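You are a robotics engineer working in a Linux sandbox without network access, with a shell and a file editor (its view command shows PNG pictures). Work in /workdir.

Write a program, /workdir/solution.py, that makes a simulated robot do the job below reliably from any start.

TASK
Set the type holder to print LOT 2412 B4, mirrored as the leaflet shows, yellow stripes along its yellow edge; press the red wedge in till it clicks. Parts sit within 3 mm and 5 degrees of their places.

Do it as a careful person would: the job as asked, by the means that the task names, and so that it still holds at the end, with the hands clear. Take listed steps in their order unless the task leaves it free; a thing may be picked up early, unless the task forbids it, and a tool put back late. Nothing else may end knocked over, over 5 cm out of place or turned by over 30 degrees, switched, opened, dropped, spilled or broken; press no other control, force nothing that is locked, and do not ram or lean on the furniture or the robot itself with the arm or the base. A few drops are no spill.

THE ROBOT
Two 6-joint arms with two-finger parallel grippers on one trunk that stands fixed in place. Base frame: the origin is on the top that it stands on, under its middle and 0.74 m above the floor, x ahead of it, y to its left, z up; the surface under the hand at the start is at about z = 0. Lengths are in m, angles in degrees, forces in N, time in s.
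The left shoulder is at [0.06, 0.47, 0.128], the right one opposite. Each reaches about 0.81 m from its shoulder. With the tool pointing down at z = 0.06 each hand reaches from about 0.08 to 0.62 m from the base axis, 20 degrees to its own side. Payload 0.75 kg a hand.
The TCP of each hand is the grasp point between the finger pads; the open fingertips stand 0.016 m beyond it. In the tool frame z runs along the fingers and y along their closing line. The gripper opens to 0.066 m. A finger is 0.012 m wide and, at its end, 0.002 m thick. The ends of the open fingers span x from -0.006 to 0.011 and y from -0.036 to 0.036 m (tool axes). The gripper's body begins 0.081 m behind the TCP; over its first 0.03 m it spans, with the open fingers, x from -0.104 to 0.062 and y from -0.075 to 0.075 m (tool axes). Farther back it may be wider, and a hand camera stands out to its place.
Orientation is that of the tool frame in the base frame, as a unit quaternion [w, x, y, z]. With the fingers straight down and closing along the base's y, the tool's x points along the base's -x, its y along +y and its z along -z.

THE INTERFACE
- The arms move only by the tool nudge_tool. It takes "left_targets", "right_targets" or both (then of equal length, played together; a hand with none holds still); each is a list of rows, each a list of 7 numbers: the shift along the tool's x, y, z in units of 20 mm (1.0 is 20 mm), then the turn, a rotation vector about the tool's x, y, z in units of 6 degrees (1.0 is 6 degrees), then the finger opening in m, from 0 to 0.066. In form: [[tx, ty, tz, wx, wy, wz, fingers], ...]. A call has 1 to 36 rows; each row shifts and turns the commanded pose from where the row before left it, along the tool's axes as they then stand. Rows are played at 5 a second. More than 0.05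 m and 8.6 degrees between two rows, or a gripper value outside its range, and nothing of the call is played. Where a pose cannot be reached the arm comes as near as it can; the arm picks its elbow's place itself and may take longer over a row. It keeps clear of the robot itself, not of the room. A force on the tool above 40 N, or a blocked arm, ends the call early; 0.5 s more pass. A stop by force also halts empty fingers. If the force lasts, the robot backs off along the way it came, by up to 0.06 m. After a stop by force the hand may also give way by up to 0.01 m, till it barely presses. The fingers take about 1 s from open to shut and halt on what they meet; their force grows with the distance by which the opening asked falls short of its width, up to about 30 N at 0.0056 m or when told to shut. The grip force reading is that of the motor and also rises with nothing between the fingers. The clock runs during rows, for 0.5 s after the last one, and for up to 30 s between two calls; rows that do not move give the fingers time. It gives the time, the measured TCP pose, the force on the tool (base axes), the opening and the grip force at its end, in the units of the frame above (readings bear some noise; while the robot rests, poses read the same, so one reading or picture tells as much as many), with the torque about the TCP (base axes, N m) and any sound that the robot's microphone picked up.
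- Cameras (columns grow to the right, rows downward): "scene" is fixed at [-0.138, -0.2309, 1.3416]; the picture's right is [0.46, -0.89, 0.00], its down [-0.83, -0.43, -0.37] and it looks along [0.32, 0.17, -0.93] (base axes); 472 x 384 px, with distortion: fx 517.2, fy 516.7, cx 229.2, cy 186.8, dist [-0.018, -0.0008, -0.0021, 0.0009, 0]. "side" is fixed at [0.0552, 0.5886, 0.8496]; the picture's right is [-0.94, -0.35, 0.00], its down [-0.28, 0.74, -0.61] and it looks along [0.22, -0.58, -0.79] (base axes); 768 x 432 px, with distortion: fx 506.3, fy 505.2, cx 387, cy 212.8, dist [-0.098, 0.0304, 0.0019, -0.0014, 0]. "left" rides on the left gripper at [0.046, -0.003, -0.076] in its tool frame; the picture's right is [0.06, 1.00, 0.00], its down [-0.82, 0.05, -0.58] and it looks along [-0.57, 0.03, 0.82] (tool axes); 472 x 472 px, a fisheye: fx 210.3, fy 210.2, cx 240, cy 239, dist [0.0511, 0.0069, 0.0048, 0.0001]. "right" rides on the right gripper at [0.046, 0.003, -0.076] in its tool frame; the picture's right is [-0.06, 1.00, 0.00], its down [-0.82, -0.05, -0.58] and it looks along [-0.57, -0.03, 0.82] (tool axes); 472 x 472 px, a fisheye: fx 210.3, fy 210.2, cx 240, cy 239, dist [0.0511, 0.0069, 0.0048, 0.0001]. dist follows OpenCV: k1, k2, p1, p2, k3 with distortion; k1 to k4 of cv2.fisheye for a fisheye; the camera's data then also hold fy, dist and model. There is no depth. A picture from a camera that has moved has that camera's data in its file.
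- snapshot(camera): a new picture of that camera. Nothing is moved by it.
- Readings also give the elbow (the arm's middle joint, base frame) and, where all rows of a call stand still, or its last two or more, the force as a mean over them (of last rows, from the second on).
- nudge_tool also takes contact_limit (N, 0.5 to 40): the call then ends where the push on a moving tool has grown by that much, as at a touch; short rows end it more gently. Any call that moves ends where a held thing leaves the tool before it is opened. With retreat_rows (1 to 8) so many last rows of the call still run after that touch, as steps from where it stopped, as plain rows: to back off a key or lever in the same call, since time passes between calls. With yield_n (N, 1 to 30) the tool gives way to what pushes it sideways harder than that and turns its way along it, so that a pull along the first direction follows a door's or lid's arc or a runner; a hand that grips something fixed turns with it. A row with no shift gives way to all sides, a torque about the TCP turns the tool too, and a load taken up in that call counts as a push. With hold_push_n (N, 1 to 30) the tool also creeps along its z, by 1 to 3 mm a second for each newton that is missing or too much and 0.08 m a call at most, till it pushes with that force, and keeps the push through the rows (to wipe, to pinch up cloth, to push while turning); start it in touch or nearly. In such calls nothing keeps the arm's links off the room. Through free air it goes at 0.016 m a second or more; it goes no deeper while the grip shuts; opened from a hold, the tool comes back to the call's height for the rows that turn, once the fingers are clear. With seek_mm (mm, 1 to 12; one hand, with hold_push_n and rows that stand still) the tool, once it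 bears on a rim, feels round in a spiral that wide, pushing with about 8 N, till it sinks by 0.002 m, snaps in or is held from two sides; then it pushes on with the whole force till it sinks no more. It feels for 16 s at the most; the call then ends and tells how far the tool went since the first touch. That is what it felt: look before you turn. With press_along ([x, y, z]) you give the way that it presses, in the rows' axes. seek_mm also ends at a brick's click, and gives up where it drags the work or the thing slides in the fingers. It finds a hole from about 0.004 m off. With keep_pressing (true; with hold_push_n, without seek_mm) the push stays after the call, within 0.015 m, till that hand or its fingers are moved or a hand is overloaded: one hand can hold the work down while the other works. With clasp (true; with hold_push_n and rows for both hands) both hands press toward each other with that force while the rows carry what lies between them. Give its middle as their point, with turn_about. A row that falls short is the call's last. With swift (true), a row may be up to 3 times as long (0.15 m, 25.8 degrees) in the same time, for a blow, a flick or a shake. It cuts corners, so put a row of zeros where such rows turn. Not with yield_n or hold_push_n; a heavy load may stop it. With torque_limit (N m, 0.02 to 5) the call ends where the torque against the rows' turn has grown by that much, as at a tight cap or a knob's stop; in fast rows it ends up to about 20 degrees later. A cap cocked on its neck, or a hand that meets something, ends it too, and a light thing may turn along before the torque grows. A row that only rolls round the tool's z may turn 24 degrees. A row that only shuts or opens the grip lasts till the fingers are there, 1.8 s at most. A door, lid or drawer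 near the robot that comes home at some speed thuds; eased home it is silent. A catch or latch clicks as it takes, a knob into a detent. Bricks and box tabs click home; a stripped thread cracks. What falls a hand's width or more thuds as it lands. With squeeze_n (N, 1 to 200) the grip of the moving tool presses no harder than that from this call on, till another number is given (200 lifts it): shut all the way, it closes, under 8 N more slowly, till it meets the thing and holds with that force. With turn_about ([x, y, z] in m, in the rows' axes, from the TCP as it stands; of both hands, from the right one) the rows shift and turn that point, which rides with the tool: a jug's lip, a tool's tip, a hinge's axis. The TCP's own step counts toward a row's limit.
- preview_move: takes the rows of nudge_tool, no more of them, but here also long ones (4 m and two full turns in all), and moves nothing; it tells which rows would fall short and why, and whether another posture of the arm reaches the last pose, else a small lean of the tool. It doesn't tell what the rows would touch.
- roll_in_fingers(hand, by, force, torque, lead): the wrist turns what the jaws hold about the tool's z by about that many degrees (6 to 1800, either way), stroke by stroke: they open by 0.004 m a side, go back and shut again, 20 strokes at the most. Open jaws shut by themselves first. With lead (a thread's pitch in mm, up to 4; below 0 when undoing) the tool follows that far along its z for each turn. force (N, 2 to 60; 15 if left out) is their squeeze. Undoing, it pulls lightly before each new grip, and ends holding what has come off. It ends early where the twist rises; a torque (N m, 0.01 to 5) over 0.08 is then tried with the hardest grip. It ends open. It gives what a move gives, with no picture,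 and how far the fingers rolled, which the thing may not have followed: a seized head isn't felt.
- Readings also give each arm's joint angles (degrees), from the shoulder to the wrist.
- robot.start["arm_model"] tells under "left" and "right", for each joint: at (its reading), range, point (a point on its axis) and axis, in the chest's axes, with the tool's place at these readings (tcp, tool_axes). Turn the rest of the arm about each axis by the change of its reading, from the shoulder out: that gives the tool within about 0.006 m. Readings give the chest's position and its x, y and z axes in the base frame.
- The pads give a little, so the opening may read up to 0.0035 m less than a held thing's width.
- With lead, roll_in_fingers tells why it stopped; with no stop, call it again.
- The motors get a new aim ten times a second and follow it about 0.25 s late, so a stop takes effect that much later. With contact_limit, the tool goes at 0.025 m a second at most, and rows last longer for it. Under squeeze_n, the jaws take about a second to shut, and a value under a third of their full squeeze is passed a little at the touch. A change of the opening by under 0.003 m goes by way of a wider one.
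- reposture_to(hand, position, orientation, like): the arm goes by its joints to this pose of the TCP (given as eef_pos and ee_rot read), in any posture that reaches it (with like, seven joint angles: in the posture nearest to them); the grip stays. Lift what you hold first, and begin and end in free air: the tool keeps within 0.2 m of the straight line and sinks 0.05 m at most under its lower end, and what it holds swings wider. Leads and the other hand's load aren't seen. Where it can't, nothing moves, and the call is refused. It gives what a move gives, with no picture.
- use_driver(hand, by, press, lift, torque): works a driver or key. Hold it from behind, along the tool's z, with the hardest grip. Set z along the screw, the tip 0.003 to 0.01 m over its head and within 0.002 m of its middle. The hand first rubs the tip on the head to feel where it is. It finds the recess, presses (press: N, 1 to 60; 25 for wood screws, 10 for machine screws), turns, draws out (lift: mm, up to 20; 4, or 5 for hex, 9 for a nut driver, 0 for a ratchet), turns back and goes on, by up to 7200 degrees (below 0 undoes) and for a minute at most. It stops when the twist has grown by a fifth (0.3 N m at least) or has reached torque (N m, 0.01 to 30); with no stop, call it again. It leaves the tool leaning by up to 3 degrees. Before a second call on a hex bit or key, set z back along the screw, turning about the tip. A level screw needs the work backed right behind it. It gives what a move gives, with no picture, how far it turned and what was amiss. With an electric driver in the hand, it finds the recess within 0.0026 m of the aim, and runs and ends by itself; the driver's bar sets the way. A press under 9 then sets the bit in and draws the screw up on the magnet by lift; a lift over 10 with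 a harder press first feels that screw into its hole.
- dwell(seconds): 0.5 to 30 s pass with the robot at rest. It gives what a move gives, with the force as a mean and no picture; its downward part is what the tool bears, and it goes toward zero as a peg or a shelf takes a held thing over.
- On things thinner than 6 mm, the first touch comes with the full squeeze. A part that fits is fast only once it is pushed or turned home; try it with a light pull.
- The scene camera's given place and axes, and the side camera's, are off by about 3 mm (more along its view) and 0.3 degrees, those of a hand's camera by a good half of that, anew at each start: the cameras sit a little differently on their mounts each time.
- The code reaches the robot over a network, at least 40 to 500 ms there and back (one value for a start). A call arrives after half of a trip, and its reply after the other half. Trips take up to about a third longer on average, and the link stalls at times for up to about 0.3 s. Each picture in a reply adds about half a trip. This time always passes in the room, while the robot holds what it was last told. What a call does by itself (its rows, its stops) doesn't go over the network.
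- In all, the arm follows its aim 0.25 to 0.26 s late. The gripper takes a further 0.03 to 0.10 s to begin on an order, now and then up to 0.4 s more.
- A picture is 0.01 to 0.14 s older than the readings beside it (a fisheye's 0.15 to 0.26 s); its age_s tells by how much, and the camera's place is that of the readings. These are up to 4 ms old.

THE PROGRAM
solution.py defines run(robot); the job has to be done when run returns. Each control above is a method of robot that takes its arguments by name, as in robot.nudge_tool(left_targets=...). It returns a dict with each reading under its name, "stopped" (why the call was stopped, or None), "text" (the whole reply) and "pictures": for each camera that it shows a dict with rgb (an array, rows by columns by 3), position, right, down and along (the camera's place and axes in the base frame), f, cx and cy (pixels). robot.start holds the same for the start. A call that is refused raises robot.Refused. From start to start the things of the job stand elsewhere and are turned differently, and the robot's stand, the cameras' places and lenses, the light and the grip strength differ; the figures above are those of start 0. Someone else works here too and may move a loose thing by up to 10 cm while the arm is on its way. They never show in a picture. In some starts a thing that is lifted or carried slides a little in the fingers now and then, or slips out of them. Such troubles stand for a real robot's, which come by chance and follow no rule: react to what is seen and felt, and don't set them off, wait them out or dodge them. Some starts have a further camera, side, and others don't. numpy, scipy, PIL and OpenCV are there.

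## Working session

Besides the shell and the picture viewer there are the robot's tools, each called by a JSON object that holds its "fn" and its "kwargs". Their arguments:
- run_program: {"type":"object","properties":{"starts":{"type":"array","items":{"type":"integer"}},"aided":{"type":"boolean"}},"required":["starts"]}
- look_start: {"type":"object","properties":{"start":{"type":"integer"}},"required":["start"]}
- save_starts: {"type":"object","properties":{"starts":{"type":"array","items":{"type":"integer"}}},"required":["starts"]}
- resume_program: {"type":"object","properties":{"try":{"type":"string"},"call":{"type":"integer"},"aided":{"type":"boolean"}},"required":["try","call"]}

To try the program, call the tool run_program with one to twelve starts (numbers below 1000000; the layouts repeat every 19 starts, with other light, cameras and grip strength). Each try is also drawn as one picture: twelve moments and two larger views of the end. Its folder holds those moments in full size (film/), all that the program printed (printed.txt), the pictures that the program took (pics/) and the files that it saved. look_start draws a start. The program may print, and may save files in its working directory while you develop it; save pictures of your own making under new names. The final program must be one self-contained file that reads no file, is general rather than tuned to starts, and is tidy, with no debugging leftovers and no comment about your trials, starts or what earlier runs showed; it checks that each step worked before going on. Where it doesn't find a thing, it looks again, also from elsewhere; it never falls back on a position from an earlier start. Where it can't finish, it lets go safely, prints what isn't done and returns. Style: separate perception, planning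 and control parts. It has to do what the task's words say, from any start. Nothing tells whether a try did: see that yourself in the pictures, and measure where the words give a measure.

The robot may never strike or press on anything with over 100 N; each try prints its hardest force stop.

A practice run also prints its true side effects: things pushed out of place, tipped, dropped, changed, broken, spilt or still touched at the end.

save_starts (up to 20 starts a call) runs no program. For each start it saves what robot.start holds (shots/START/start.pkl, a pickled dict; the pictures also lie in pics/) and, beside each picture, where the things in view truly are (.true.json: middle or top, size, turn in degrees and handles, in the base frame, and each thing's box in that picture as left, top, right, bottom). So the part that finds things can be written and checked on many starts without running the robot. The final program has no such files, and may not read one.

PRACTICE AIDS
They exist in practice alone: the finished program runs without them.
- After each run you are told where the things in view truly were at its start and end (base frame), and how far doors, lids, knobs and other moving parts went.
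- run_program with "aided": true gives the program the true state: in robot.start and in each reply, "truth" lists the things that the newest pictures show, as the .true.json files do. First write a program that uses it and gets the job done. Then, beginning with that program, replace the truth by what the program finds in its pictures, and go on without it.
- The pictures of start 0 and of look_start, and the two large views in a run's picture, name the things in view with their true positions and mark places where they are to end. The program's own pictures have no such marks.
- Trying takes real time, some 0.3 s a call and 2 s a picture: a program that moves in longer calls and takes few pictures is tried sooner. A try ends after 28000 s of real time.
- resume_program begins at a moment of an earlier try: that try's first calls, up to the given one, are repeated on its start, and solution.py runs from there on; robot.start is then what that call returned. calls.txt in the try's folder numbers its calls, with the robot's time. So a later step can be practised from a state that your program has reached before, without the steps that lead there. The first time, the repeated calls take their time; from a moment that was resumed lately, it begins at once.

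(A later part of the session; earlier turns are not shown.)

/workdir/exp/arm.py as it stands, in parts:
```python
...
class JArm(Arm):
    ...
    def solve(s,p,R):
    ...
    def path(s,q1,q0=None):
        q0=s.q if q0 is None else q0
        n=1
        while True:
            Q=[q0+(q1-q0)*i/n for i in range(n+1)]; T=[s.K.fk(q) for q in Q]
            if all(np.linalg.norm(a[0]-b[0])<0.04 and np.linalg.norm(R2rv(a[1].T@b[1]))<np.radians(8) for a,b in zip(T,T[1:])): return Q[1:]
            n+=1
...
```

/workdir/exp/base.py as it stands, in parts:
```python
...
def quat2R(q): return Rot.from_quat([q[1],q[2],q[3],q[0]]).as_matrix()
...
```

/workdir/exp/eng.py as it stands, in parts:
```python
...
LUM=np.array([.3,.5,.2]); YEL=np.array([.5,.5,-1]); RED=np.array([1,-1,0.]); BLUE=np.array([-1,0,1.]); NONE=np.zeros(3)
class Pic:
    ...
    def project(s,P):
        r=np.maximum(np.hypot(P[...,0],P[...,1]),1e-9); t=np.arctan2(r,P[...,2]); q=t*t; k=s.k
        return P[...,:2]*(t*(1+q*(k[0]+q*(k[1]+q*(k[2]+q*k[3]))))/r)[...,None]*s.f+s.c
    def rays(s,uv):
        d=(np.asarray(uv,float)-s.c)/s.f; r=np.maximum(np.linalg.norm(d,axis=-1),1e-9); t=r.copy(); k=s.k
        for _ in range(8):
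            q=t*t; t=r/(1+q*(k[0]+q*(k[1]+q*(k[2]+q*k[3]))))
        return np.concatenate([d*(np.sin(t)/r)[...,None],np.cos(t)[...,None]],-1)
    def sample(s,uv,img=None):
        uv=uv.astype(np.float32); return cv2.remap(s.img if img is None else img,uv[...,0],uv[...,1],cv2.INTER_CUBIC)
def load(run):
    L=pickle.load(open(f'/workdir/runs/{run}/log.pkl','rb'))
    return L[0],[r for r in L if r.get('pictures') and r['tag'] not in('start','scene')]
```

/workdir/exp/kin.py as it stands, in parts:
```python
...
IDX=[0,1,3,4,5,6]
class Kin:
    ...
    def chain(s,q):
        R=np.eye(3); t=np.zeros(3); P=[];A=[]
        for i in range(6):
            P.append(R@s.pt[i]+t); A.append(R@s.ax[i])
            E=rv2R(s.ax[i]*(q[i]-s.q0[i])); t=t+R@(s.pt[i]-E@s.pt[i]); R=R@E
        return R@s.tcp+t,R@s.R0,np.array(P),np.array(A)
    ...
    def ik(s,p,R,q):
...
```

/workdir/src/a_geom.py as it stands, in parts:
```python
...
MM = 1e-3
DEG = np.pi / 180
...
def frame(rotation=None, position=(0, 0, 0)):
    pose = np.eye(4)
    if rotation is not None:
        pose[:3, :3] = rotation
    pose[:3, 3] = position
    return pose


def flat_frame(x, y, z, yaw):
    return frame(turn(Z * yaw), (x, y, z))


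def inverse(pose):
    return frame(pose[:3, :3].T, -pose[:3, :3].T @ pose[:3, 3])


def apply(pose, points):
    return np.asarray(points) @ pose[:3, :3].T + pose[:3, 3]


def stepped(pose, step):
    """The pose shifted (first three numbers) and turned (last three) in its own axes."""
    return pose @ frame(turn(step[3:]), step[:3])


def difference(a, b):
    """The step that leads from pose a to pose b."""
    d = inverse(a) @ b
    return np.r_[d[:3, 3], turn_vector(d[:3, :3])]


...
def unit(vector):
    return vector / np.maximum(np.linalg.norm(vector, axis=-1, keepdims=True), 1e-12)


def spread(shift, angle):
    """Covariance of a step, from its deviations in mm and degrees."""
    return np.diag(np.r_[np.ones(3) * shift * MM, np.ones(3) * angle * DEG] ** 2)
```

View /workdir/v/a.png

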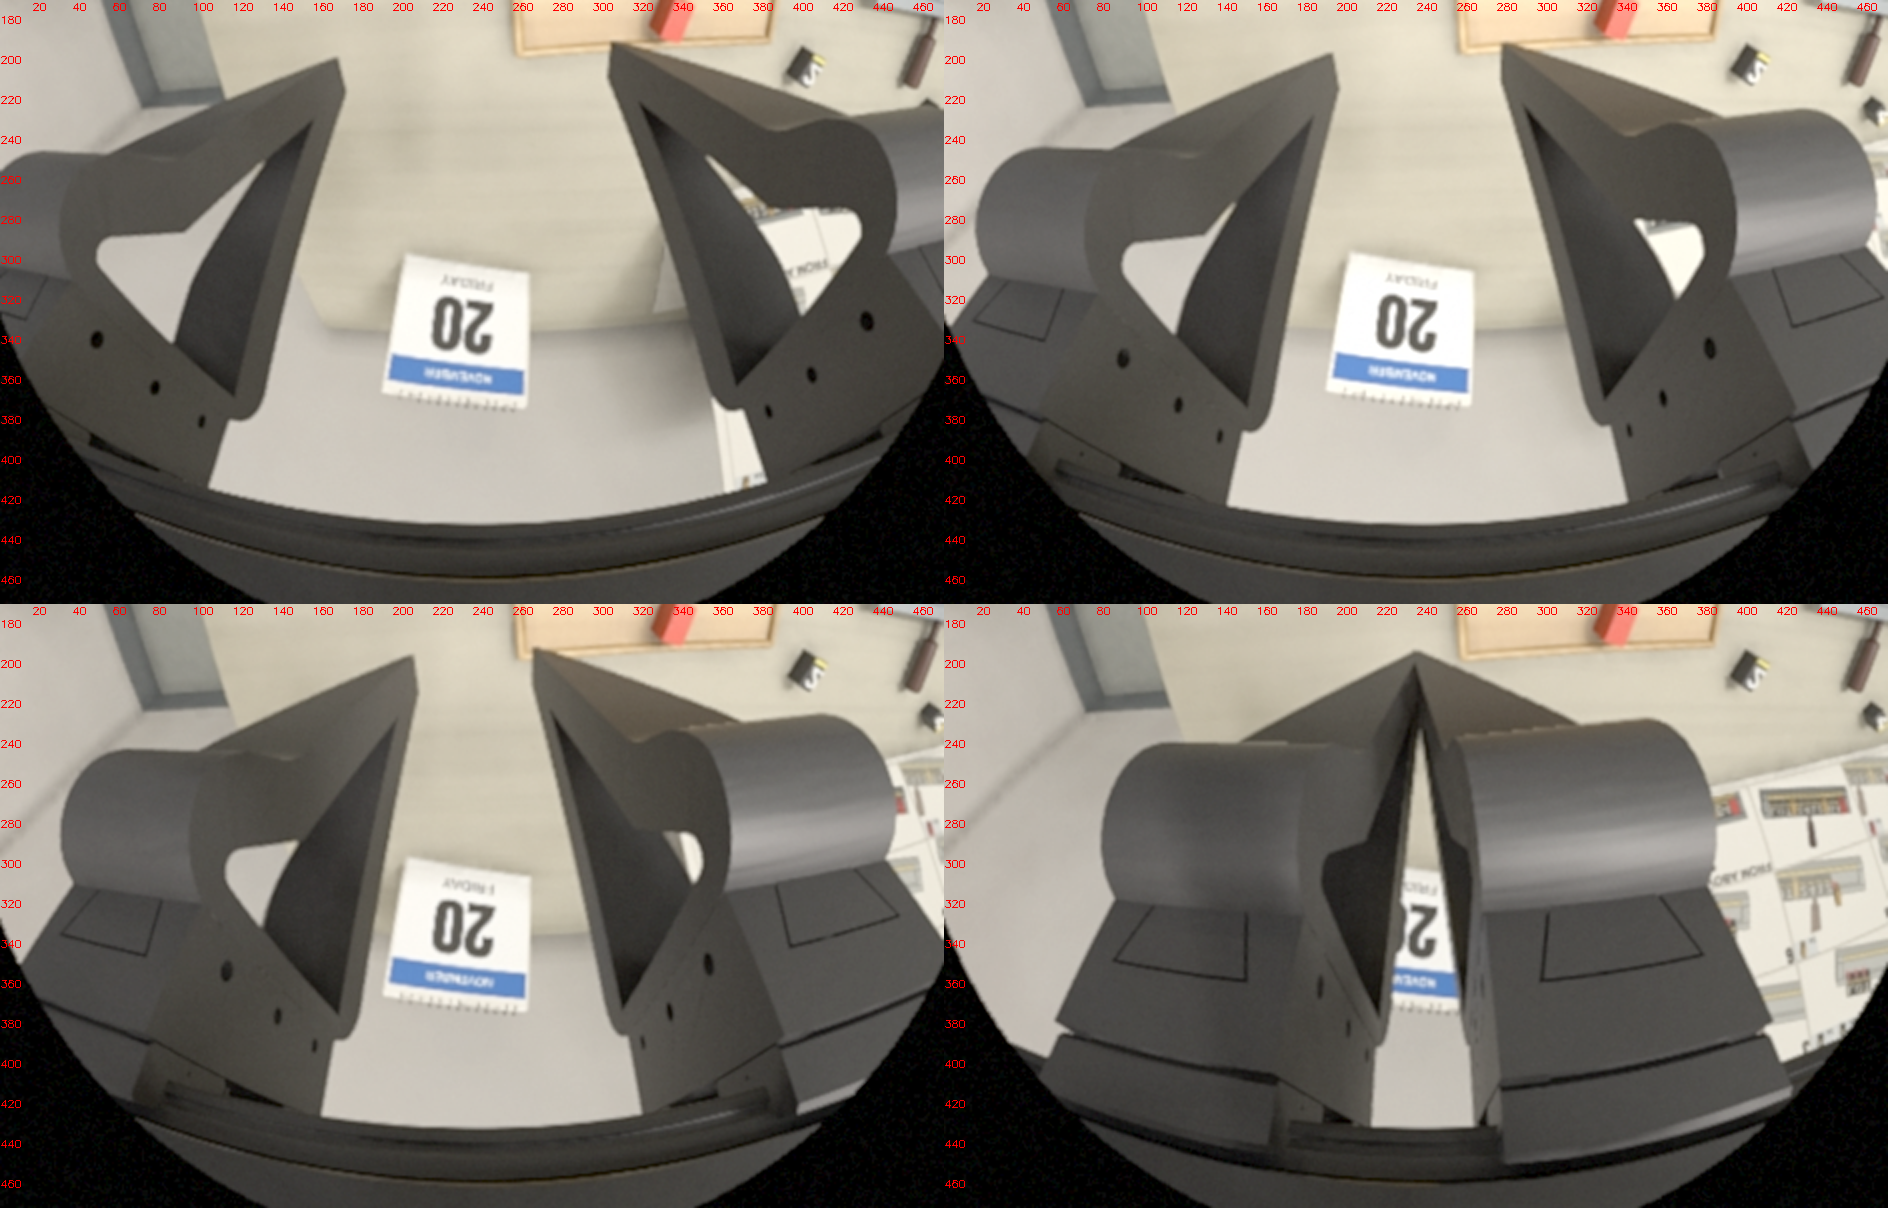

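```bash
cd /workdir; python3 - <<'E'
import sys; sys.path.insert(0,'exp')
from eng import *
from base import quat2R
from scipy.optimize import least_squares
np.set_printoptions(precision=2,suppress=True)
st,S=load('005_start0'); h='right'; r=S[46]; P=Pic(r['pictures'][h])
M=inverse(frame(quat2R(r['state'][h+'_ee_rot']),r['state'][h+'_eef_pos']))@P.given
obs={'tipA':[(66,167.5,199,304.5,191),(40,194.5,196.5,279,191.5),(28,205.5,195.5,265.5,192),(0,236,193,236,193)],
'tipB':[(66,171.5,215.5,303,208),(40,197,214,279,209),(28,208,214,264.5,211)],
'innerbase':[(66,131,370,354,364),(40,165,376,321,370),(28,180,378,304,374),(0,219,384,257,382)],
'hole':[(66,48.5,340,433.5,330),(40,89.5,349,383,344),(28,113,353,354,350),(0,188,361,269.5,360)]}
for k,o in obs.items():
    def res(x):
        e=[]
        for w,ul,vl,ur,vr in o:
            for s,uv in((-1,(ul,vl)),(1,(ur,vr))):
                e+=list(P.project(apply(inverse(M),np.array([x[0],s*(x[1]+w/2)+x[3],x[2]])*MM))-uv)
        return e
    q=least_squares(res,[0,0,0,0]); print(k,q.x,np.std(q.fun))
# silhouette of the upper edge: intersect with y offsets
for uv,w in (((100,230),66),((53,247),66),((20,246),66),((400,220),66),((433,230),66),((80,245),40),((50,244),40),((385,228),40),((435,225),40),((100,242),28),((65,242),28),((370,229),28),((415,225),28),((150,238),0),((110,240),0),((320,231),0),((355,227),0)):
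    d=M[:3,:3]@P.rays(uv); print(uv,w,[ (lambda p:(p*1000-[0,np.sign(p[1])*w/2,0]).round(1).tolist())(M[:3,3]+d*(z-M[2,3])/d[2]) for z in (-0.02,-0.035)])
E
```

```text
tipA [ 8.46  0.03 15.64 -1.24] 0.44498160663485997
tipB [-0.77 -0.05 14.95 -1.36] 0.7087136023789156
innerbase [-24.79   6.3  -53.26  -0.92] 2.1575975083557193
hole [ 13.33   6.74 -62.32  -0.63] 0.9298334586282861
(100, 230) 66 [[14.2, -16.2, -20.0], [22.9, -2.1, -35.0]]
(53, 247) 66 [[7.8, -47.5, -20.0], [18.2, -25.0, -35.0]]
(20, 246) 66 [[9.3, -73.4, -20.0], [19.4, -43.9, -35.0]]
(400, 220) 66 [[12.5, 25.9, -20.0], [21.7, 10.9, -35.0]]
(433, 230) 66 [[7.4, 46.7, -20.0], [18.0, 26.1, -35.0]]
(80, 245) 40 [[8.1, -43.0, -20.0], [18.5, -25.2, -35.0]]
(50, 244) 40 [[9.4, -61.3, -20.0], [19.4, -38.6, -35.0]]
(385, 228) 40 [[9.3, 33.0, -20.0], [19.3, 19.6, -35.0]]
(435, 225) 40 [[9.8, 59.6, -20.0], [19.7, 39.0, -35.0]]
(100, 242) 28 [[9.0, -37.8, -20.0], [19.1, -23.0, -35.0]]
(65, 242) 28 [[10.0, -56.8, -20.0], [19.8, -36.9, -35.0]]
(370, 229) 28 [[9.1, 32.5, -20.0], [19.2, 20.8, -35.0]]
(415, 225) 28 [[10.1, 53.7, -20.0], [20.0, 36.3, -35.0]]
(150, 238) 0 [[9.6, -29.8, -20.0], [19.5, -20.9, -35.0]]
(110, 240) 0 [[9.7, -46.7, -20.0], [19.6, -33.3, -35.0]]
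(320, 231) 0 [[9.1, 27.2, -20.0], [19.2, 20.8, -35.0]]
(355, 227) 0 [[10.2, 40.0, -20.0], [20.0, 30.1, -35.0]]
```

```bash
cd /workdir; cat >> exp/eng.py <<'E'
from base import quat2R
def hidden(d,cam,w,margin=1.5):
    """d: rays in tool frame"""
    out=d[...,2]<0.25*np.abs(d[...,0])
    for s in(-1,1):
        def pt(x,y,z): return np.array([x*MM,s*(y*MM+w/2),z*MM])-cam
        def side(a,b,ref):
            n=unit(np.cross(a,b)); n*=np.sign(n@ref); return d@n>-margin*DEG
        A=pt(8.5,0,15.5);B=pt(-1,0,15);I=pt(-24.8,6.3,-53);U=pt(12.5,17,-17);K=pt(20,20,-35);K2=pt(20,60,-35);ref=pt(0,20,-40)
        out|=side(B,I,ref)&((side(A,U,ref)&side(A,B,ref))|side(K,K2,ref))
    return out
def rect(c,ex,ey,n,sil,crease,step,tag,nb=True):
    """half edges of a rectangle; ex, ey half vectors; returns list of rows"""
    rows=[]
    for k,(o,t) in enumerate(((ex,ey),(-ex,ey),(ey,ex),(-ey,ex))):
        L=2*np.linalg.norm(t); m=step(L); u=(np.arange(m)+.5)/m*2-1; u*=max(0.3,1-2*MM/L)
        for a in u: rows.append((c+o+a*t,unit(t),unit(o),n,unit(o) if nb else n,sil,crease,tag))
    return rows
def box(lo,hi,sil,step,tag,crease=NONE):
    lo,hi=np.array(lo)*MM,np.array(hi)*MM; c=(lo+hi)/2; h=(hi-lo)/2; rows=[]; E=np.eye(3)
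    for a in range(3):
        for s in(-1,1):
            if a==2 and s<0: continue
            rows+=rect(c+s*h[a]*E[a],h[(a+1)%3]*E[(a+1)%3],h[(a+2)%3]*E[(a+2)%3],s*E[a],sil,crease,step,tag)
    return rows
class Shape:
    def __init__(s,rows):
        s.P,s.T,s.O,s.N,s.N2,s.sil,s.cr=[np.array([r[i] for r in rows],float) for i in range(7)]; s.tag=np.array([r[7] for r in rows])
def measure(pic,shape,T,reach,mask):
    """T object in camera"""
    eye=inverse(T)[:3,3]; v=unit(eye-shape.P); f1=(v*shape.N).sum(1); f2=(v*shape.N2).sum(1)
    col=np.where((f2<0)[:,None],shape.sil,shape.cr); ok=(f1>0.06)&col.any(1)&((f2<0)|(f2>0.1))
    Pc=apply(T,shape.P); uv=pic.project(Pc); ok&=mask(Pc)&(np.hypot(*(uv-pic.c).T)<250-reach)&(uv>reach+2).all(1)&(uv<470-reach).all(1)
    i=np.nonzero(ok)[0]
    if len(i)==0: return i,np.zeros((0,2)),np.zeros((0,2)),np.zeros(0)
    uv=uv[i]; t=unit(pic.project(apply(T,shape.P[i]+1e-4*shape.T[i]))-uv); n=np.c_[t[:,1],-t[:,0]]
    n*=np.sign(((pic.project(apply(T,shape.P[i]+1e-4*shape.O[i]))-uv)*n).sum(1))[:,None]
    s=np.arange(-reach-1,reach+1.01,.5); f=np.einsum('nsc,nc->ns',pic.sample(uv[:,None]+s[:,None]*n[:,None]),col[i])
    g=f[:,:-2]-f[:,2:]; s=s[1:-1]
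    pk=(g[:,1:-1]>=g[:,:-2])&(g[:,1:-1]>g[:,2:]); k=np.argmax(np.where(pk,g[:,1:-1],0)*np.exp(-.5*(s[1:-1]/reach)**2),1)+1; r=np.arange(len(i))
    a,b,c=g[r,k-1],g[r,k],g[r,k+1]; off=s[k]+.25*(a-c)/np.minimum(a-2*b+c,-1e-6); good=pk[r,k-1]&(b>3)
    return i[good],(uv+off[:,None]*n)[good],n[good],b[good]
E
cat > exp/ba.py <<'E'
import sys; sys.path.insert(0,'/workdir/exp')
from eng import *
from scipy.optimize import least_squares
import scipy.sparse as sp, scipy.sparse.linalg as sla
np.set_printoptions(precision=2,suppress=True,linewidth=200)
D=dict(tw=8,tl=14,th=20,sw=7.5,s0=-13.5,s1=-9.5,sz=20.2,bw=5,bl=14,bh=18,ww=8,wl=14,wh=25,hl=103,hw=26,hh=14,yl=91,y0=-24,y1=-18,yz=14.2,il=92,iw=15,fz=6)
def shapes(D):
    g=type('G',(),D); st=lambda L:5 if L>0.012 else 2; sl=lambda L:30 if L>0.1 else (6 if L>0.02 else 2)
    def decal(x,y0,y1,z,st,tag,col=YEL): return rect(np.array([0,(y0+y1)/2,z])*MM,X*x*MM,Y*(y1-y0)/2*MM,Z,col,col,st,tag,False)
    t=box((-g.tw,-g.tl,0),(g.tw,g.tl,g.th),-LUM,st,'t')+decal(g.sw,g.s0,g.s1,g.sz,st,'s')
    b=box((-g.bw,-g.bl,0),(g.bw,g.bl,g.bh),YEL,st,'b'); w=box((-g.ww,-g.wl,0),(g.ww,g.wl,g.wh),RED,st,'w')
    h=box((-g.hl,-g.hw,0),(g.hl,g.hw,g.hh),BLUE,sl,'h')+decal(g.yl,g.y0,g.y1,g.yz,sl,'y')
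    return {'t':Shape(t),'b':Shape(b),'w':Shape(w),'h':Shape(h)}
def setup(run):
    st,S=load(run); obj={}
    for r in S:
        for t in r['truth']:
            if t['name'] in('leaflet','type case') or t['tilt']: continue
            k='h' if 'holder' in t['name'] else 'b' if 'brass' in t['name'] else 'w' if 'wedge' in t['name'] else 't'
            T=flat_frame(*t['centre'][:2],t['foot_top_z'][0],t['yaw']*DEG)
            if k=='h': T=T@frame(None,(0,-0.0375,0))
            obj[(t['name'],tuple(t['centre']))]=[k,T]
    V=[]
    for r in S:
        h=r['hand']; p=Pic(r['pictures'][h]); s=r['state']; p.tool=frame(quat2R(s[h+'_ee_rot']),s[h+'_eef_pos']); p.M=inverse(p.tool)@p.given; p.r=r; p.w=s[h+'_width']
        p.mask=(lambda p:lambda Pc:~hidden(unit(Pc)@p.M[:3,:3].T,p.M[:3,3],p.w))(p); V.append(p)
    return st,V,obj
def coarse(p,obj):
    im=p.img; L=im@LUM; bg=cv2.medianBlur(np.clip(L,0,255).astype(np.uint8),61).astype(np.float32)+5
    loc=np.abs(L-bg)/bg; dark=cv2.GaussianBlur(np.minimum(loc,.6).astype(np.float32),(0,0),4)
    ye=(im@YEL/(L+20)).astype(np.float32); ye=cv2.GaussianBlur(np.clip(ye-cv2.blur(ye,(25,25)),0,1),(0,0),2.5)*3
    re=cv2.GaussianBlur(np.clip(im@RED/(L+20)-.4,0,.6).astype(np.float32),(0,0),4)
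    P=[];ch=[];W=[]
    for k,T in obj.values():
        if k=='h':
            for x in np.linspace(-.088,.088,12): P.append(apply(T,[x,-.021,.014])); ch.append(1); W.append(.4)
        else: P.append(apply(T,[0,0,.011])); ch.append({'t':0,'b':1,'w':2}[k]); W.append(1)
    P=np.array(P); maps=np.stack([dark,ye,re]); ch=np.array(ch); W=np.array(W)
    uu=np.stack(np.meshgrid(np.arange(472),np.arange(472)),-1); ok=p.mask(p.rays(uu))&(np.hypot(*(uu-p.c).transpose(2,0,1))<245); maps=np.where(cv2.erode(ok.astype(np.uint8),np.ones((7,7))),maps,0.2)
    rng=np.random.default_rng(0); x=np.zeros(6); sc=np.r_[[5*MM]*3,[3*DEG]*3]; Pt=apply(inverse(p.tool),P)
    for f in(1,.5,.25,.12,.06):
        xs=x+rng.normal(size=(6000,6))*sc*f; xs[0]=x; R=Rotation.from_rotvec(xs[:,3:]).as_matrix()
        Q=np.einsum('nij,nki->nkj',R,Pt[None]-xs[:,None,:3]); uv=np.clip(np.round(p.project(apply(inverse(p.M),Q))).astype(int),0,471)
        s=(maps[ch[None],uv[...,1],uv[...,0]]*W).sum(1)-0.02*((xs/sc)**2).sum(1); x=xs[np.argmax(s)]
    p.T=stepped(p.tool,x)@p.M
def gather(V,obj,SH,reach):
    O=[]
    for a,p in enumerate(V):
        for b,(k,T) in enumerate(obj.values()):
            Tc=inverse(p.T)@T
            if np.linalg.norm(Tc[:3,3])>0.36: continue
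            i,uv,n,g=measure(p,SH[k],Tc,reach,p.mask)
            if len(i)>6: O.append((a,b,i,uv,n,g))
    return O
def bundle(V,obj,D,free,reach,move_obj=True,O=None,sig=0.3):
    SH=shapes(D); SD={k:shapes({**D,k:D[k]+0.05}) for k in free}; ob=list(obj.values()); O=O or gather(V,obj,SH,reach)
    n=6*len(V)+3*len(ob)+len(free); H=np.zeros((n,n)); g=np.zeros(n); stat={}
    for p in V: p.n=0; p.H=np.zeros((6,6)); p.res=[]
    for a,b,i,uv,nn,gg in O:
        p=V[a]; k,T=ob[b]; f=lambda Tc,P:((p.project(apply(Tc,P))-uv)*nn).sum(1); P=SH[k].P[i]; r=f(inverse(p.T)@T,P)
        J=[(f(inverse(stepped(p.T,e*1e-6))@T,P)-r)/1e-6 for e in np.eye(6)]+[(f(inverse(p.T)@stepped(T,e*1e-6),P)-r)/1e-6 for e in np.eye(6)[[0,1,5]]]
        J=np.array(J+[(f(inverse(p.T)@T,SD[q][k].P[i])-r)/0.05 for q in free]).T; w=1/(1+(r/(0.25*reach))**2)/sig**2*np.minimum(gg/10,1)*np.where(SH[k].P[i,2]<1e-4,0.1,1)
        ix=np.r_[6*a+np.arange(6),6*len(V)+3*b+np.arange(3),6*len(V)+3*len(ob)+np.arange(len(free))].astype(int)
        H[np.ix_(ix,ix)]+=J.T@(J*w[:,None]); g[ix]+=J.T@(w*r); p.n+=1; p.H+=(J.T@(J*w[:,None]))[:6,:6]; p.res+=list(r)
        for t in set(SH[k].tag[i]): stat.setdefault(t,[]).extend(r[SH[k].tag[i]==t])
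    for a,p in enumerate(V):
        W=np.linalg.inv(spread(15,4)); s=slice(6*a,6*a+6); H[s,s]+=W; g[s]+=W@difference(p.given,p.T)
    for b,o in enumerate(ob):
        if len(o)<3: pass
        s=slice(6*len(V)+3*b,6*len(V)+3*b+3); W=np.diag([1/(.3*MM)**2]*2+[1/(.3*DEG)**2])*(1 if move_obj else 1e6)*(0.01 if o[0]=='h' else 1); H[s,s]+=W; g[s]+=W@difference(T0[b],o[1])[[0,1,5]]
    for j in range(len(free)): H[n-1-j,n-1-j]+=1
    x=-np.linalg.solve(H,g)
    for a,p in enumerate(V): p.T=stepped(p.T,x[6*a:6*a+6])
    for b,o in enumerate(ob): d=x[6*len(V)+3*b:][:3]; o[1]=stepped(o[1],[d[0],d[1],0,0,0,d[2]])
    for j,q in enumerate(free): D[q]+=x[n-len(free)+j]
    print(reach,{t:(len(v),round(np.median(v),2),round(1.48*np.median(np.abs(v)),2)) for t,v in stat.items()})
if __name__=='__main__':
    st,V,obj=setup(sys.argv[1]); T0=[o[1].copy() for o in obj.values()]
    for p in V: coarse(p,obj)
    for reach in(6,5,4,3): bundle(V,obj,D,[],reach,False)
    free='tw tl th sw s0 s1 sz bw bl bh ww wl wh hl hw hh yl y0 y1 yz'.split()
    for reach in(3,3,2,2,2,1.5,1.5): bundle(V,obj,D,free,reach)
    print({k:round(float(v),2) for k,v in D.items()})
    for (n,_),o,t in zip(obj,obj.values(),T0): print(n,difference(t,o[1])[[0,1,5]]/[MM,MM,DEG],end='; ')
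    pickle.dump(([(p.T,p.H,p.n,1.48*np.median(np.abs(p.res)) if p.res else 9) for p in V],obj,D),open(f'exp/ba_{sys.argv[1]}.pkl','wb'))
E
time python3 exp/ba.py 005_start0 2>&1 | sed 's/np.float64//g; s/np.str_//g'
```

```text
6 {('h'): (2680, (-1.95), (3.95)), ('t'): (10129, (1.43), (3.51)), ('s'): (3437, (0.24), (3.61)), ('w'): (554, (0.37), (3.48)), ('y'): (2776, (0.15), (0.63)), ('b'): (699, (1.2), (3.85))}
5 {('h'): (2538, (-1.62), (3.02)), ('t'): (9962, (0.92), (2.41)), ('s'): (3642, (-0.02), (2.18)), ('w'): (518, (0.51), (1.53)), ('y'): (2781, (0.18), (0.57)), ('b'): (726, (1.13), (2.73))}
4 {('h'): (2297, (-1.42), (2.37)), ('t'): (9823, (0.62), (1.79)), ('s'): (3661, (-0.08), (1.43)), ('w'): (543, (0.34), (1.23)), ('y'): (2775, (0.21), (0.54)), ('b'): (730, (1.05), (2.17))}
3 {('h'): (1987, (-1.21), (2.03)), ('t'): (9417, (0.42), (1.43)), ('s'): (3548, (-0.07), (1.01)), ('w'): (558, (0.33), (1.07)), ('y'): (2772, (0.21), (0.52)), ('b'): (733, (0.95), (1.71))}
3 {('h'): (2054, (-1.17), (1.97)), ('t'): (9512, (0.39), (1.3)), ('s'): (3628, (-0.08), (0.9)), ('w'): (580, (0.31), (1.04)), ('y'): (2773, (0.24), (0.53)), ('b'): (713, (0.91), (1.62))}
3 {('h'): (2482, (-0.78), (1.57)), ('t'): (9720, (0.22), (1.07)), ('s'): (3901, (-0.09), (0.71)), ('w'): (580, (0.15), (0.83)), ('y'): (2843, (0.02), (0.34)), ('b'): (780, (0.31), (0.83))}
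2 {('h'): (2474, (-0.38), (0.93)), ('t'): (9210, (0.07), (0.82)), ('s'): (3881, (-0.11), (0.56)), ('w'): (551, (0.13), (0.66)), ('y'): (2841, (-0.0), (0.27)), ('b'): (751, (0.17), (0.59))}
2 {('h'): (2791, (-0.12), (0.75)), ('t'): (9374, (0.04), (0.72)), ('s'): (3990, (-0.09), (0.49)), ('w'): (560, (0.09), (0.62)), ('y'): (2852, (-0.02), (0.24)), ('b'): (759, (0.12), (0.57))}
2 {('h'): (2837, (-0.08), (0.71)), ('t'): (9404, (0.0), (0.66)), ('s'): (4038, (-0.08), (0.45)), ('w'): (554, (0.06), (0.57)), ('y'): (2860, (-0.01), (0.23)), ('b'): (776, (0.07), (0.54))}
1.5 {('h'): (2740, (-0.04), (0.64)), ('t'): (8753, (-0.02), (0.56)), ('s'): (4005, (-0.08), (0.42)), ('w'): (537, (0.07), (0.53)), ('y'): (2861, (-0.01), (0.23)), ('b'): (757, (0.07), (0.53))}
1.5 {('h'): (2740, (-0.02), (0.62)), ('t'): (8759, (-0.03), (0.53)), ('s'): (4057, (-0.07), (0.41)), ('w'): (537, (0.07), (0.47)), ('y'): (2862, (-0.02), (0.22)), ('b'): (760, (0.06), (0.49))}
{'tw': 7.66, 'tl': 13.57, 'th': 18.87, 'sw': 7.24, 's0': -13.41, 's1': -9.2, 'sz': 19.22, 'bw': 4.34, 'bl': 12.64, 'bh': 16.79, 'ww': 7.37, 'wl': 13.52, 'wh': 23.66, 'hl': 102.79, 'hw': 26.21, 'hh': 21.31, 'yl': 91.0, 'y0': -24.02, 'y1': -18.87, 'yz': 20.82, 'il': 92.0, 'iw': 15.0, 'fz': 6.0}
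type holder [ 0.13 -0.48  0.01]; letter l type [-0.03 -0.09  0.08]; letter o type [0.21 0.04 0.12]; letter t type [ 0.25 -0.14  0.18]; brass space [0.62 0.42 0.33]; figure two type [-0.36  0.34 -0.42]; figure four type [-0.12  0.45  0.  ]; figure one type [0.07 0.71 0.26]; figure two type [-0.64  0.29  0.36]; brass space [0.48 0.03 0.03]; letter b type [ 0.12 -0.22  0.24]; figure four type [ 0.28  0.51 -0.52]; lock wedge [-0.37 -0.24 -0.43]; figure five type [ 0.2   0.31 -0.79]; figure three type [ 0.35 -0.19 -0.36]; figure eight type [-0.02 -0.06  0.35]; figure seven type [0.08 0.07 0.22]; pen pot [ 0.04 -0.08 -0.02]; 
real	0m40.849s
user	0m37.967s
sys	0m3.055s
```

```bash
cd /workdir; sed -i "s/hh=14,/hh=22,/; s/yz=14.2/yz=22.1/; s/hw=26,/hw=26.5,/; s/y1=-18,/y1=-19,/; s/if t\['name'\] in('leaflet','type case') or t\['tilt'\]: continue/if (max(t['size'])>0.04 and 'holder' not in t['name']) or t['tilt']: continue/; s/,-.021,.014\]/,-.021,.022]/" exp/ba.py
cat >> exp/ba.py <<'E'
    print(); print(' '.join(f"{i}:{p.n}/{1.48*np.median(np.abs(p.res)) if p.res else 9:.2f}" for i,p in enumerate(V)))
    SH=shapes(D); tiles=[]
    for a in map(int,sys.argv[2:]):
        p=V[a]; im=cv2.resize(p.p['rgb'][:300,:,::-1],None,fx=2,fy=2,interpolation=cv2.INTER_CUBIC)
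        for k,T in obj.values():
            i,uv,n,g=measure(p,SH[k],inverse(p.T)@T,1.5,p.mask)
            for u in p.project(apply(inverse(p.T)@T,SH[k].P[i])): cv2.circle(im,tuple(((u+.5)*2*8-4).astype(int)),6,(255,0,255),-1,cv2.LINE_AA,3)
        tiles.append(im)
    cv2.imwrite('v/a.png',np.vstack([np.hstack(tiles[i:i+2]) for i in range(0,len(tiles),2)]))
E
time python3 exp/ba.py 005_start0 3 34 40 55 2>&1 | sed 's/np.float64//g; s/np.str_//g' | tail -5
```

```text
1.5 {('t'): (8967, (-0.03), (0.48)), ('s'): (4366, (-0.08), (0.39)), ('w'): (587, (0.09), (0.45)), ('h'): (2824, (0.07), (0.61)), ('y'): (2922, (-0.02), (0.22)), ('b'): (817, (0.09), (0.5))}
1.5 {('t'): (8953, (-0.04), (0.47)), ('s'): (4384, (-0.08), (0.38)), ('w'): (600, (0.08), (0.44)), ('h'): (2836, (0.06), (0.6)), ('y'): (2922, (-0.02), (0.22)), ('b'): (819, (0.09), (0.48))}
{'tw': 7.6, 'tl': 13.6, 'th': 18.97, 'sw': 7.25, 's0': -13.36, 's1': -9.18, 'sz': 19.19, 'bw': 4.41, 'bl': 12.58, 'bh': 16.85, 'ww': 7.58, 'wl': 13.48, 'wh': 23.58, 'hl': 102.62, 'hw': 26.2, 'hh': 21.47, 'yl': 90.95, 'y0': -23.97, 'y1': -18.84, 'yz': 21.19, 'il': 92.0, 'iw': 15.0, 'fz': 6.0}
type holder [ 0.08 -0.51 -0.01]; letter l type [-0.08  0.05  0.06]; letter o type [ 0.23 -0.2   0.25]; letter t type [ 0.2  -0.21  0.17]; brass space [0.64 0.29 0.17]; figure two type [-0.36  0.15 -0.33]; figure four type [-0.06  0.5   0.04]; figure one type [-0.01  0.5   0.31]; figure two type [-0.54  0.23  0.18]; brass space [0.49 0.15 0.27]; letter b type [ 0.28 -0.2   0.04]; figure four type [ 0.22  0.45 -0.33]; lock wedge [-0.24 -0.14 -0.59]; figure five type [ 0.19  0.23 -0.19]; figure three type [ 0.41 -0.26 -0.42]; figure eight type [0.03 0.05 0.18]; figure seven type [ 0.13  0.07 -0.01]; 
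0:4/0.65 1:5/0.32 2:7/0.39 3:6/0.33 4:5/0.47 5:7/0.43 6:6/0.37 7:8/0.38 8:4/0.84 9:9/0.34 10:7/0.41 11:5/0.70 12:7/0.33 13:7/1.06 14:6/0.34 15:6/0.52 16:8/0.34 17:5/0.42 18:6/0.36 19:7/0.31 20:11/0.33 21:10/0.30 22:8/0.47 23:5/0.67 24:4/0.70 25:8/0.32 26:3/0.47 27:7/0.35 28:5/0.47 29:6/0.44 30:6/0.53 31:7/0.59 32:4/0.87 33:4/0.79 34:5/0.33 35:6/0.31 36:7/0.42 37:7/0.43 38:5/0.28 39:7/0.31 40:7/0.79 41:6/0.42 42:3/0.65 43:3/0.46 44:3/0.84 45:3/0.75 46:3/0.72 47:9/0.32 48:8/0.33 49:4/0.39 50:8/0.37 51:8/0.34 52:9/0.42 53:3/0.38 54:8/0.29 55:8/0.30 56:6/0.27 57:5/0.44 58:9/0.36 59:5/0.24 60:6/0.44 61:2/0.99 62:5/0.42 63:1/0.20 64:4/0.33 65:5/0.47 66:8/0.31 67:9/0.44 68:7/0.45 69:6/0.46 70:9/0.42 71:5/0.28 72:8/0.40 73:2/0.66 74:5/0.64 75:3/0.91 76:2/1.02 77:4/0.81 78:5/0.74 79:2/0.52 80:4/0.84 81:5/0.44 82:8/0.64 83:5/0.43 84:6/0.76 85:8/0.53 86:5/0.51 87:7/0.54 88:4/0.66 89:4/0.45 90:5/0.36 91:5/0.74 92:5/0.43 93:6/0.40 94:5/0.33 95:8/0.43 96:0/9.00 97:0/9.00 98:0/9.00 99:0/9.00 100:1/0.31
real	0m37.547s
user	0m35.098s
sys	0m2.572s
```

View /workdir/v/a.png

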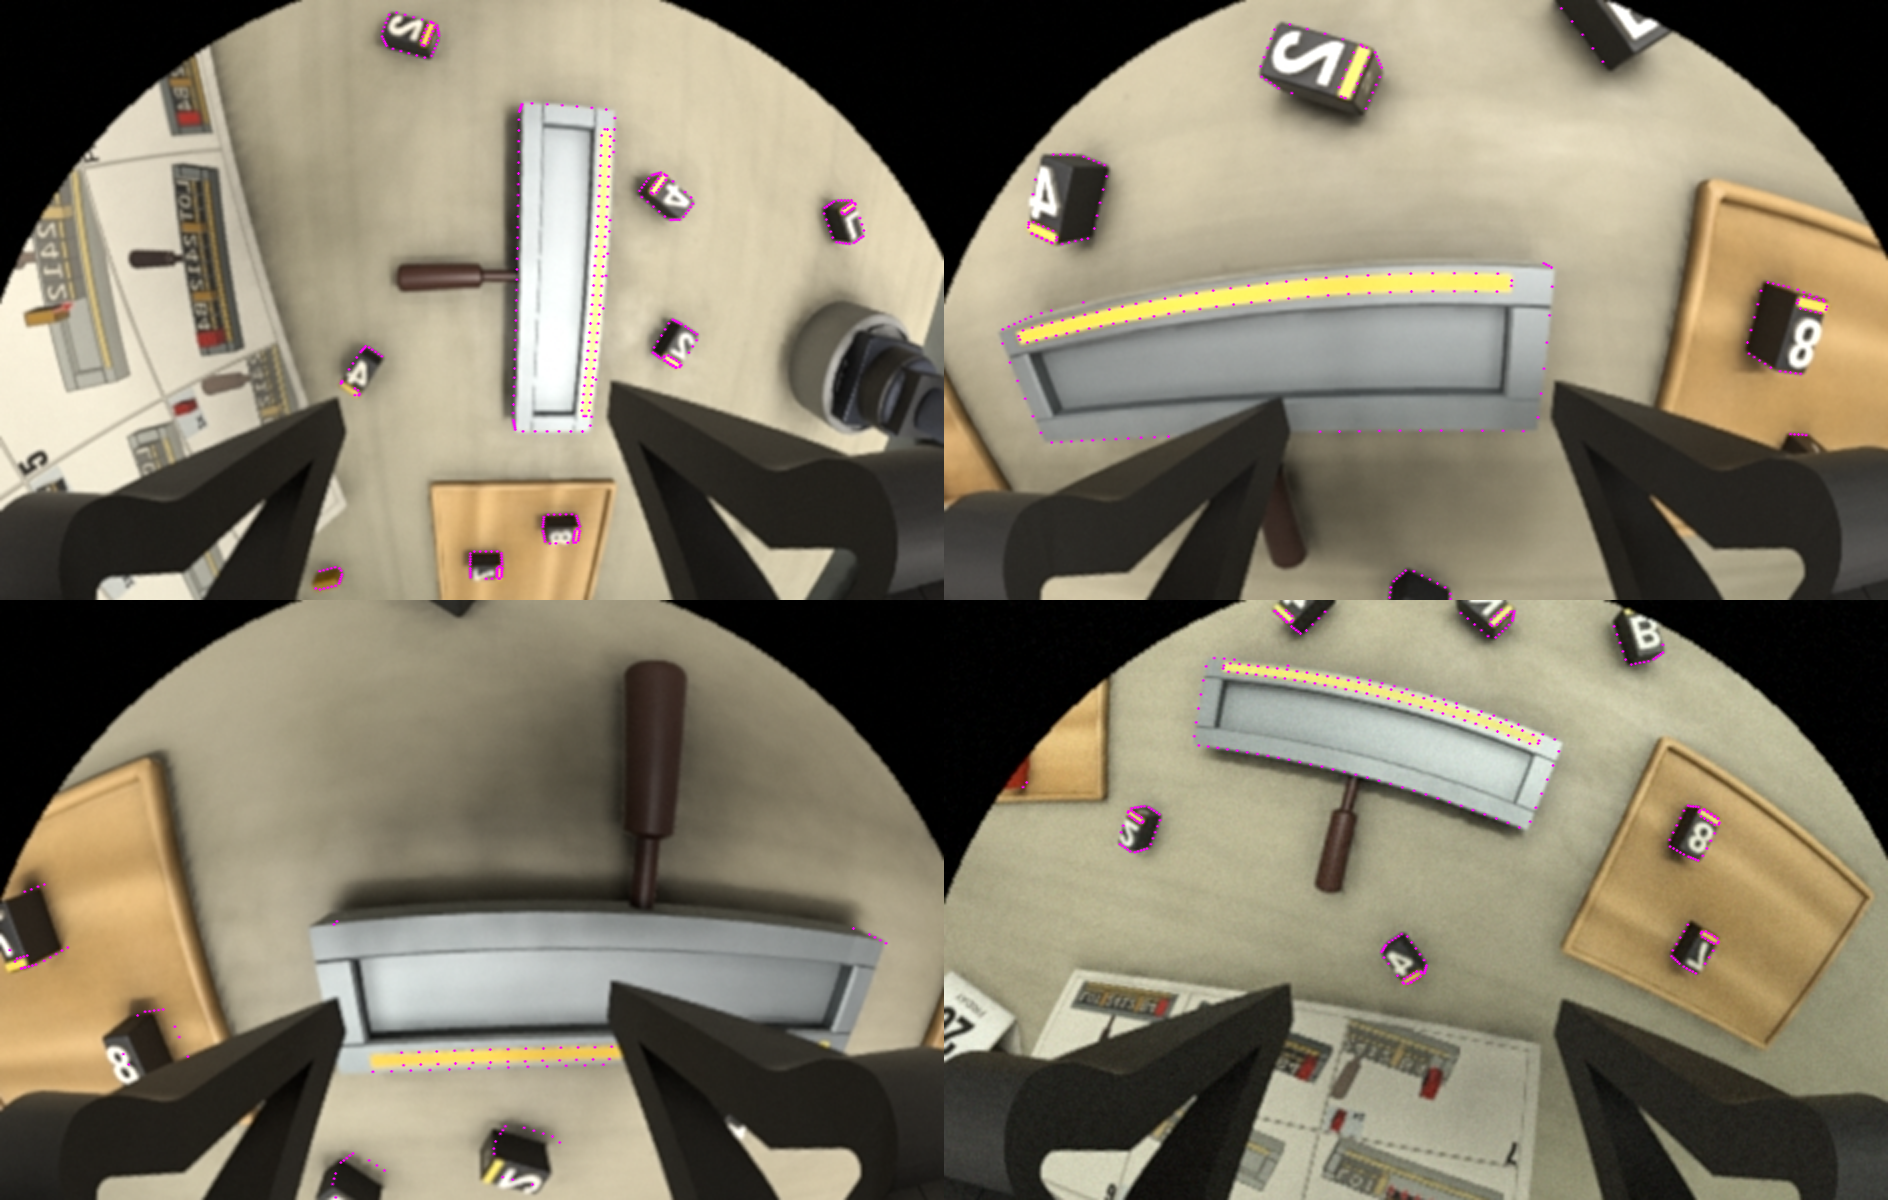

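```bash
cd /workdir; cat > exp/errmodel.py <<'E'
import sys; sys.path.insert(0,'/workdir/exp')
from ba import *
from kin import Kin,IDX
def prep(run):
    st,V,obj=setup(run); B,obj,D=pickle.load(open(f'exp/ba_{run}.pkl','rb'))
    for p,(T,H,n,rms) in zip(V,B):
        p.T,p.H,p.n,p.rms=T,H,n,rms; h=p.h=p.r['hand']; K=p.K=Kin(st,h); q=np.radians(p.r['state'][h+'_joint angles'])[IDX]
        p.q=K.ik(p.tool[:3,3],p.tool[:3,:3],q)
    return st,V,obj,D
def torque(p):
    t,R,P,A=p.K.chain(p.q); pts=[(P[1]+P[2])/2,(P[2]+P[4])/2,t-0.11*R[:,2]]; m=[0.8,0.9,1.0]; first=[1,2,5]
    tau=np.zeros(6)
    for c,mm,f in zip(pts,m,[2,4,6]):
        for j in range(f): tau[j]+=A[j]@np.cross(c-P[j],[0,0,-9.81*mm])
    return tau
def feats(p,model):
    t,R,P,A=p.K.chain(p.q); c=p.given[:3,3]; Rc=p.given[:3,:3]
    tw=lambda a,o:np.r_[Rc.T@np.cross(a,c-o),Rc.T@a]
    J=[tw(a,o) for a,o in zip(A,P)]; F=[];S=[]
    def add(f,s): F.extend(f); S.extend([s]*len(f))
    if 'o' in model: add(J,2*DEG)
    if 'm' in model: add(list(np.eye(6)[:3]),2*MM); add(list(np.eye(6)[3:]),.3*DEG)
    if 'M' in model: add(list(np.eye(6)[:3]),10*MM); add(list(np.eye(6)[3:]),3*DEG)
    if 'b' in model: add([np.r_[Rc.T@e,0,0,0] for e in np.eye(3)],4*MM); add([tw(e,P[0]) for e in np.eye(3)],1*DEG)
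    tau=torque(p)
    if 'g' in model: add([J[j]*tau[j] for j in(1,2,3,4)],.5*DEG)
    if 's' in model: add([J[j]*np.sin(p.q[j]) for j in range(6)]+[J[j]*np.cos(p.q[j]) for j in range(6)],1*DEG)
    if '2' in model: add([J[j]*np.sin(2*p.q[j]) for j in range(6)]+[J[j]*np.cos(2*p.q[j]) for j in range(6)],1*DEG)
    if 'l' in model: add([J[j]*p.q[j] for j in range(6)],1*DEG)
    if 'k' in model: add([J[j]*np.tanh((p.r['qc'][j]-p.q[j])/(0.1*DEG)) if 'qc' in p.r else J[j]*0 for j in range(6)],.5*DEG)
    if 'K' in model: add([J[j]*np.tanh(tau[j]/.05) for j in (3,4)],.5*DEG)
    return np.array(F).T,np.array(S)
def fit(G,model,show=True):
    x=None; Ws=[np.linalg.inv(np.linalg.inv(p.H/10+np.eye(6))+spread(.3,.1)) for p in G]; FS=[feats(p,model) for p in G]; d=[difference(p.given,p.T) for p in G]; w=np.ones(len(G))
    for it in range(8):
        H=np.diag(1/FS[0][1]**2); g=0
        for (F,_),W,e,k in zip(FS,Ws,d,w): H=H+k*F.T@W@F; g=g+k*F.T@W@e
        x=np.linalg.solve(H,g); r=np.array([e-F@x for (F,_),e in zip(FS,d)]); chi=np.array([a@W@a for a,W in zip(r,Ws)]); w=1/(1+chi/np.median(chi)/4)
    rr=np.array([np.r_[p.given[:3,:3]@a[:3]/MM,p.given[:3,:3]@a[3:]/DEG] for p,a in zip(G,r)])
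    if show: print(model,len(G),'chi',np.median(chi).round(1),'res',1.48*np.median(np.abs(rr),0),'x/s',x/FS[0][1] if show>1 else '')
    return x,rr
if __name__=='__main__':
    st,V,obj,D=prep(sys.argv[1])
    for h in('right','left'):
        G=[p for p in V if p.h==h and p.n>=5 and p.rms<0.46]
        for p in G[:8]:
            d=difference(p.tool,p.T@inverse(p.M)); R=p.tool[:3,:3]; print(np.degrees(p.q).round(0),R@d[:3]/MM,R@d[3:]/DEG)
        for m in('M','om','oM','omb','ombg','ombs','ombl','ombk','ombgk','ombgs','ombgs2','ombgsk','ombgskK'): fit(G,m,2 if m in('om','ombs','ombgk') else 1)
E
python3 exp/errmodel.py 005_start0
```

```text
[ 60. -20. 127. -10.  68.  98.] [ 5.3  -3.66 -0.2 ] [-2.39  0.23  1.63]
[ 65.  44.  30.   6. 100. -84.] [ 2.27 -7.89 -1.85] [-1.74 -0.07  1.68]
[ 62.  36.  40.   0. 105. -29.] [ 0.4  -6.08 -0.2 ] [-1.71  0.04  1.61]
[ 73.  38.  34.  13. 100.  86.] [ 3.62 -5.09 -1.86] [-1.53 -0.92  1.86]
[ 69. -20. 115.  -5.  70.  76.] [ 5.62 -4.16 -1.32] [-2.04 -0.12  1.61]
[ 68. -14. 119.   6.  70.  90.] [ 5.22 -3.72 -0.89] [-1.89 -0.1   2.16]
[82. 29. 65. -6. 90. 55.] [ 4.07 -3.9   0.19] [-2.06 -0.55  1.53]
[  55.   15.   94.   -7.   67. -170.] [ 5.   -5.41 -0.26] [-2.32  0.71  1.81]
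M 26 chi 515.0 res [6.63 4.6  1.45 2.7  0.5  0.22] x/s 
om 26 chi 8.7 res [1.29 1.13 0.61 0.12 0.24 0.08] x/s [-0.22  0.17 -0.46 -0.35  1.15 -1.06  0.94 -0.97  0.92 -0.7   0.01 -0.39]
oM 26 chi 8.6 res [1.28 1.17 0.59 0.13 0.25 0.08] x/s 
omb 26 chi 1.2 res [0.39 0.43 0.22 0.09 0.08 0.05] x/s 
ombg 26 chi 1.2 res [0.38 0.41 0.23 0.09 0.08 0.04] x/s 
ombs 26 chi 1.0 res [0.36 0.39 0.24 0.08 0.08 0.05] x/s [ 0.11  0.2  -0.07 -0.26  0.85 -0.77  0.83 -0.12 -0.29 -0.52  0.08 -0.21  1.4  -0.02 -0.19  0.15  0.02  0.06 -0.08 -0.07 -0.18 -0.01  0.24  0.   -0.05 -0.04 -0.02 -0.16  0.    0.03]
ombl 26 chi 1.2 res [0.35 0.38 0.23 0.08 0.07 0.04] x/s 
ombk 26 chi 1.0 res [0.36 0.43 0.22 0.09 0.08 0.05] x/s 
ombgk 26 chi 1.0 res [0.35 0.4  0.24 0.09 0.08 0.04] x/s [ 0.07  0.22 -0.21 -0.37  0.99 -0.77  0.83 -0.06 -0.37 -0.52  0.06 -0.22  1.39  0.01 -0.33  0.22  0.01  0.04 -0.01  0.04  0.01 -0.23 -0.01  0.   -0.01  0.11 -0.01  0.  ]
ombgs 26 chi 1.0 res [0.34 0.37 0.21 0.08 0.08 0.05] x/s 
ombgs2 26 chi 1.1 res [0.33 0.38 0.26 0.09 0.09 0.04] x/s 
ombgsk 26 chi 0.9 res [0.3  0.37 0.26 0.09 0.09 0.05] x/s 
ombgskK 26 chi 0.9 res [0.3  0.37 0.25 0.09 0.1  0.05] x/s 
[ 76.  34.  48.  -9.  82. -75.] [ 8.65  7.74 -5.4 ] [ 3.35  0.32 -0.39]
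[76. 25. 68. -1. 88. 91.] [ 6.99  8.5  -2.75] [ 2.73  0.26 -0.77]
[ 73.   4.  99.  -2.  80. -93.] [ 7.24  8.39 -1.74] [ 3.16  0.44 -0.67]
[ 76.   7.  94.  -5.  82. 140.] [ 7.29  8.37 -2.1 ] [ 2.73  0.24 -0.58]
[  78.   10.   88.  -11.   79. -112.] [ 9.62  7.76 -2.34] [ 3.51  0.47 -0.28]
[ 59.   6. 100.  -9.  86. -12.] [5.19 7.85 0.18] [ 2.73  1.57 -0.34]
[60. 23. 63. -1. 84. 75.] [ 5.1   7.08 -3.73] [ 2.54  1.09 -0.77]
[  63.   14.   73.    6.   88. -103.] [ 5.45  7.76 -3.22] [ 2.71  0.61 -1.07]
M 26 chi 1037.7 res [10.81  6.57  1.91  4.    1.23  0.21] x/s 
om 26 chi 21.0 res [1.75 2.23 0.96 0.17 0.25 0.14] x/s [-0.54  0.53 -0.51 -0.13  1.38 -0.86  0.32  0.09 -0.22 -0.09 -0.61 -0.17]
oM 26 chi 20.9 res [1.75 2.22 0.96 0.17 0.25 0.13] x/s 
omb 26 chi 1.6 res [0.85 0.68 0.45 0.14 0.31 0.06] x/s 
ombg 26 chi 1.6 res [0.82 0.74 0.43 0.15 0.25 0.06] x/s 
ombs 26 chi 1.6 res [0.79 0.67 0.47 0.16 0.28 0.06] x/s [-0.08  0.08  0.08  0.06  1.03 -0.48  0.19 -0.13 -0.49 -0.08 -0.56 -0.33  2.54 -0.2  -0.1   0.08 -0.5   0.04  0.04 -0.01  0.1  -0.04  0.38  0.   -0.08  0.15  0.02  0.05  0.05 -0.02]
ombl 26 chi 1.6 res [0.78 0.71 0.46 0.15 0.27 0.05] x/s 
ombk 26 chi 1.6 res [0.82 0.7  0.55 0.15 0.28 0.06] x/s 
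ombgk 26 chi 1.3 res [0.78 0.76 0.48 0.15 0.24 0.06] x/s [-0.07  0.27  0.03  0.08  1.23 -0.48  0.21 -0.16 -0.46 -0.1  -0.57 -0.34  2.49 -0.06 -0.03  0.08 -0.5   0.04 -0.03  0.02  0.07 -0.08  0.03 -0.02 -0.01  0.03 -0.01  0.01]
ombgs 26 chi 1.5 res [0.78 0.69 0.46 0.16 0.28 0.06] x/s 
ombgs2 26 chi 1.5 res [0.79 0.71 0.42 0.16 0.29 0.06] x/s 
ombgsk 26 chi 1.3 res [0.72 0.68 0.5  0.15 0.28 0.05] x/s 
ombgskK 26 chi 1.3 res [0.72 0.68 0.5  0.15 0.28 0.05] x/s 
```

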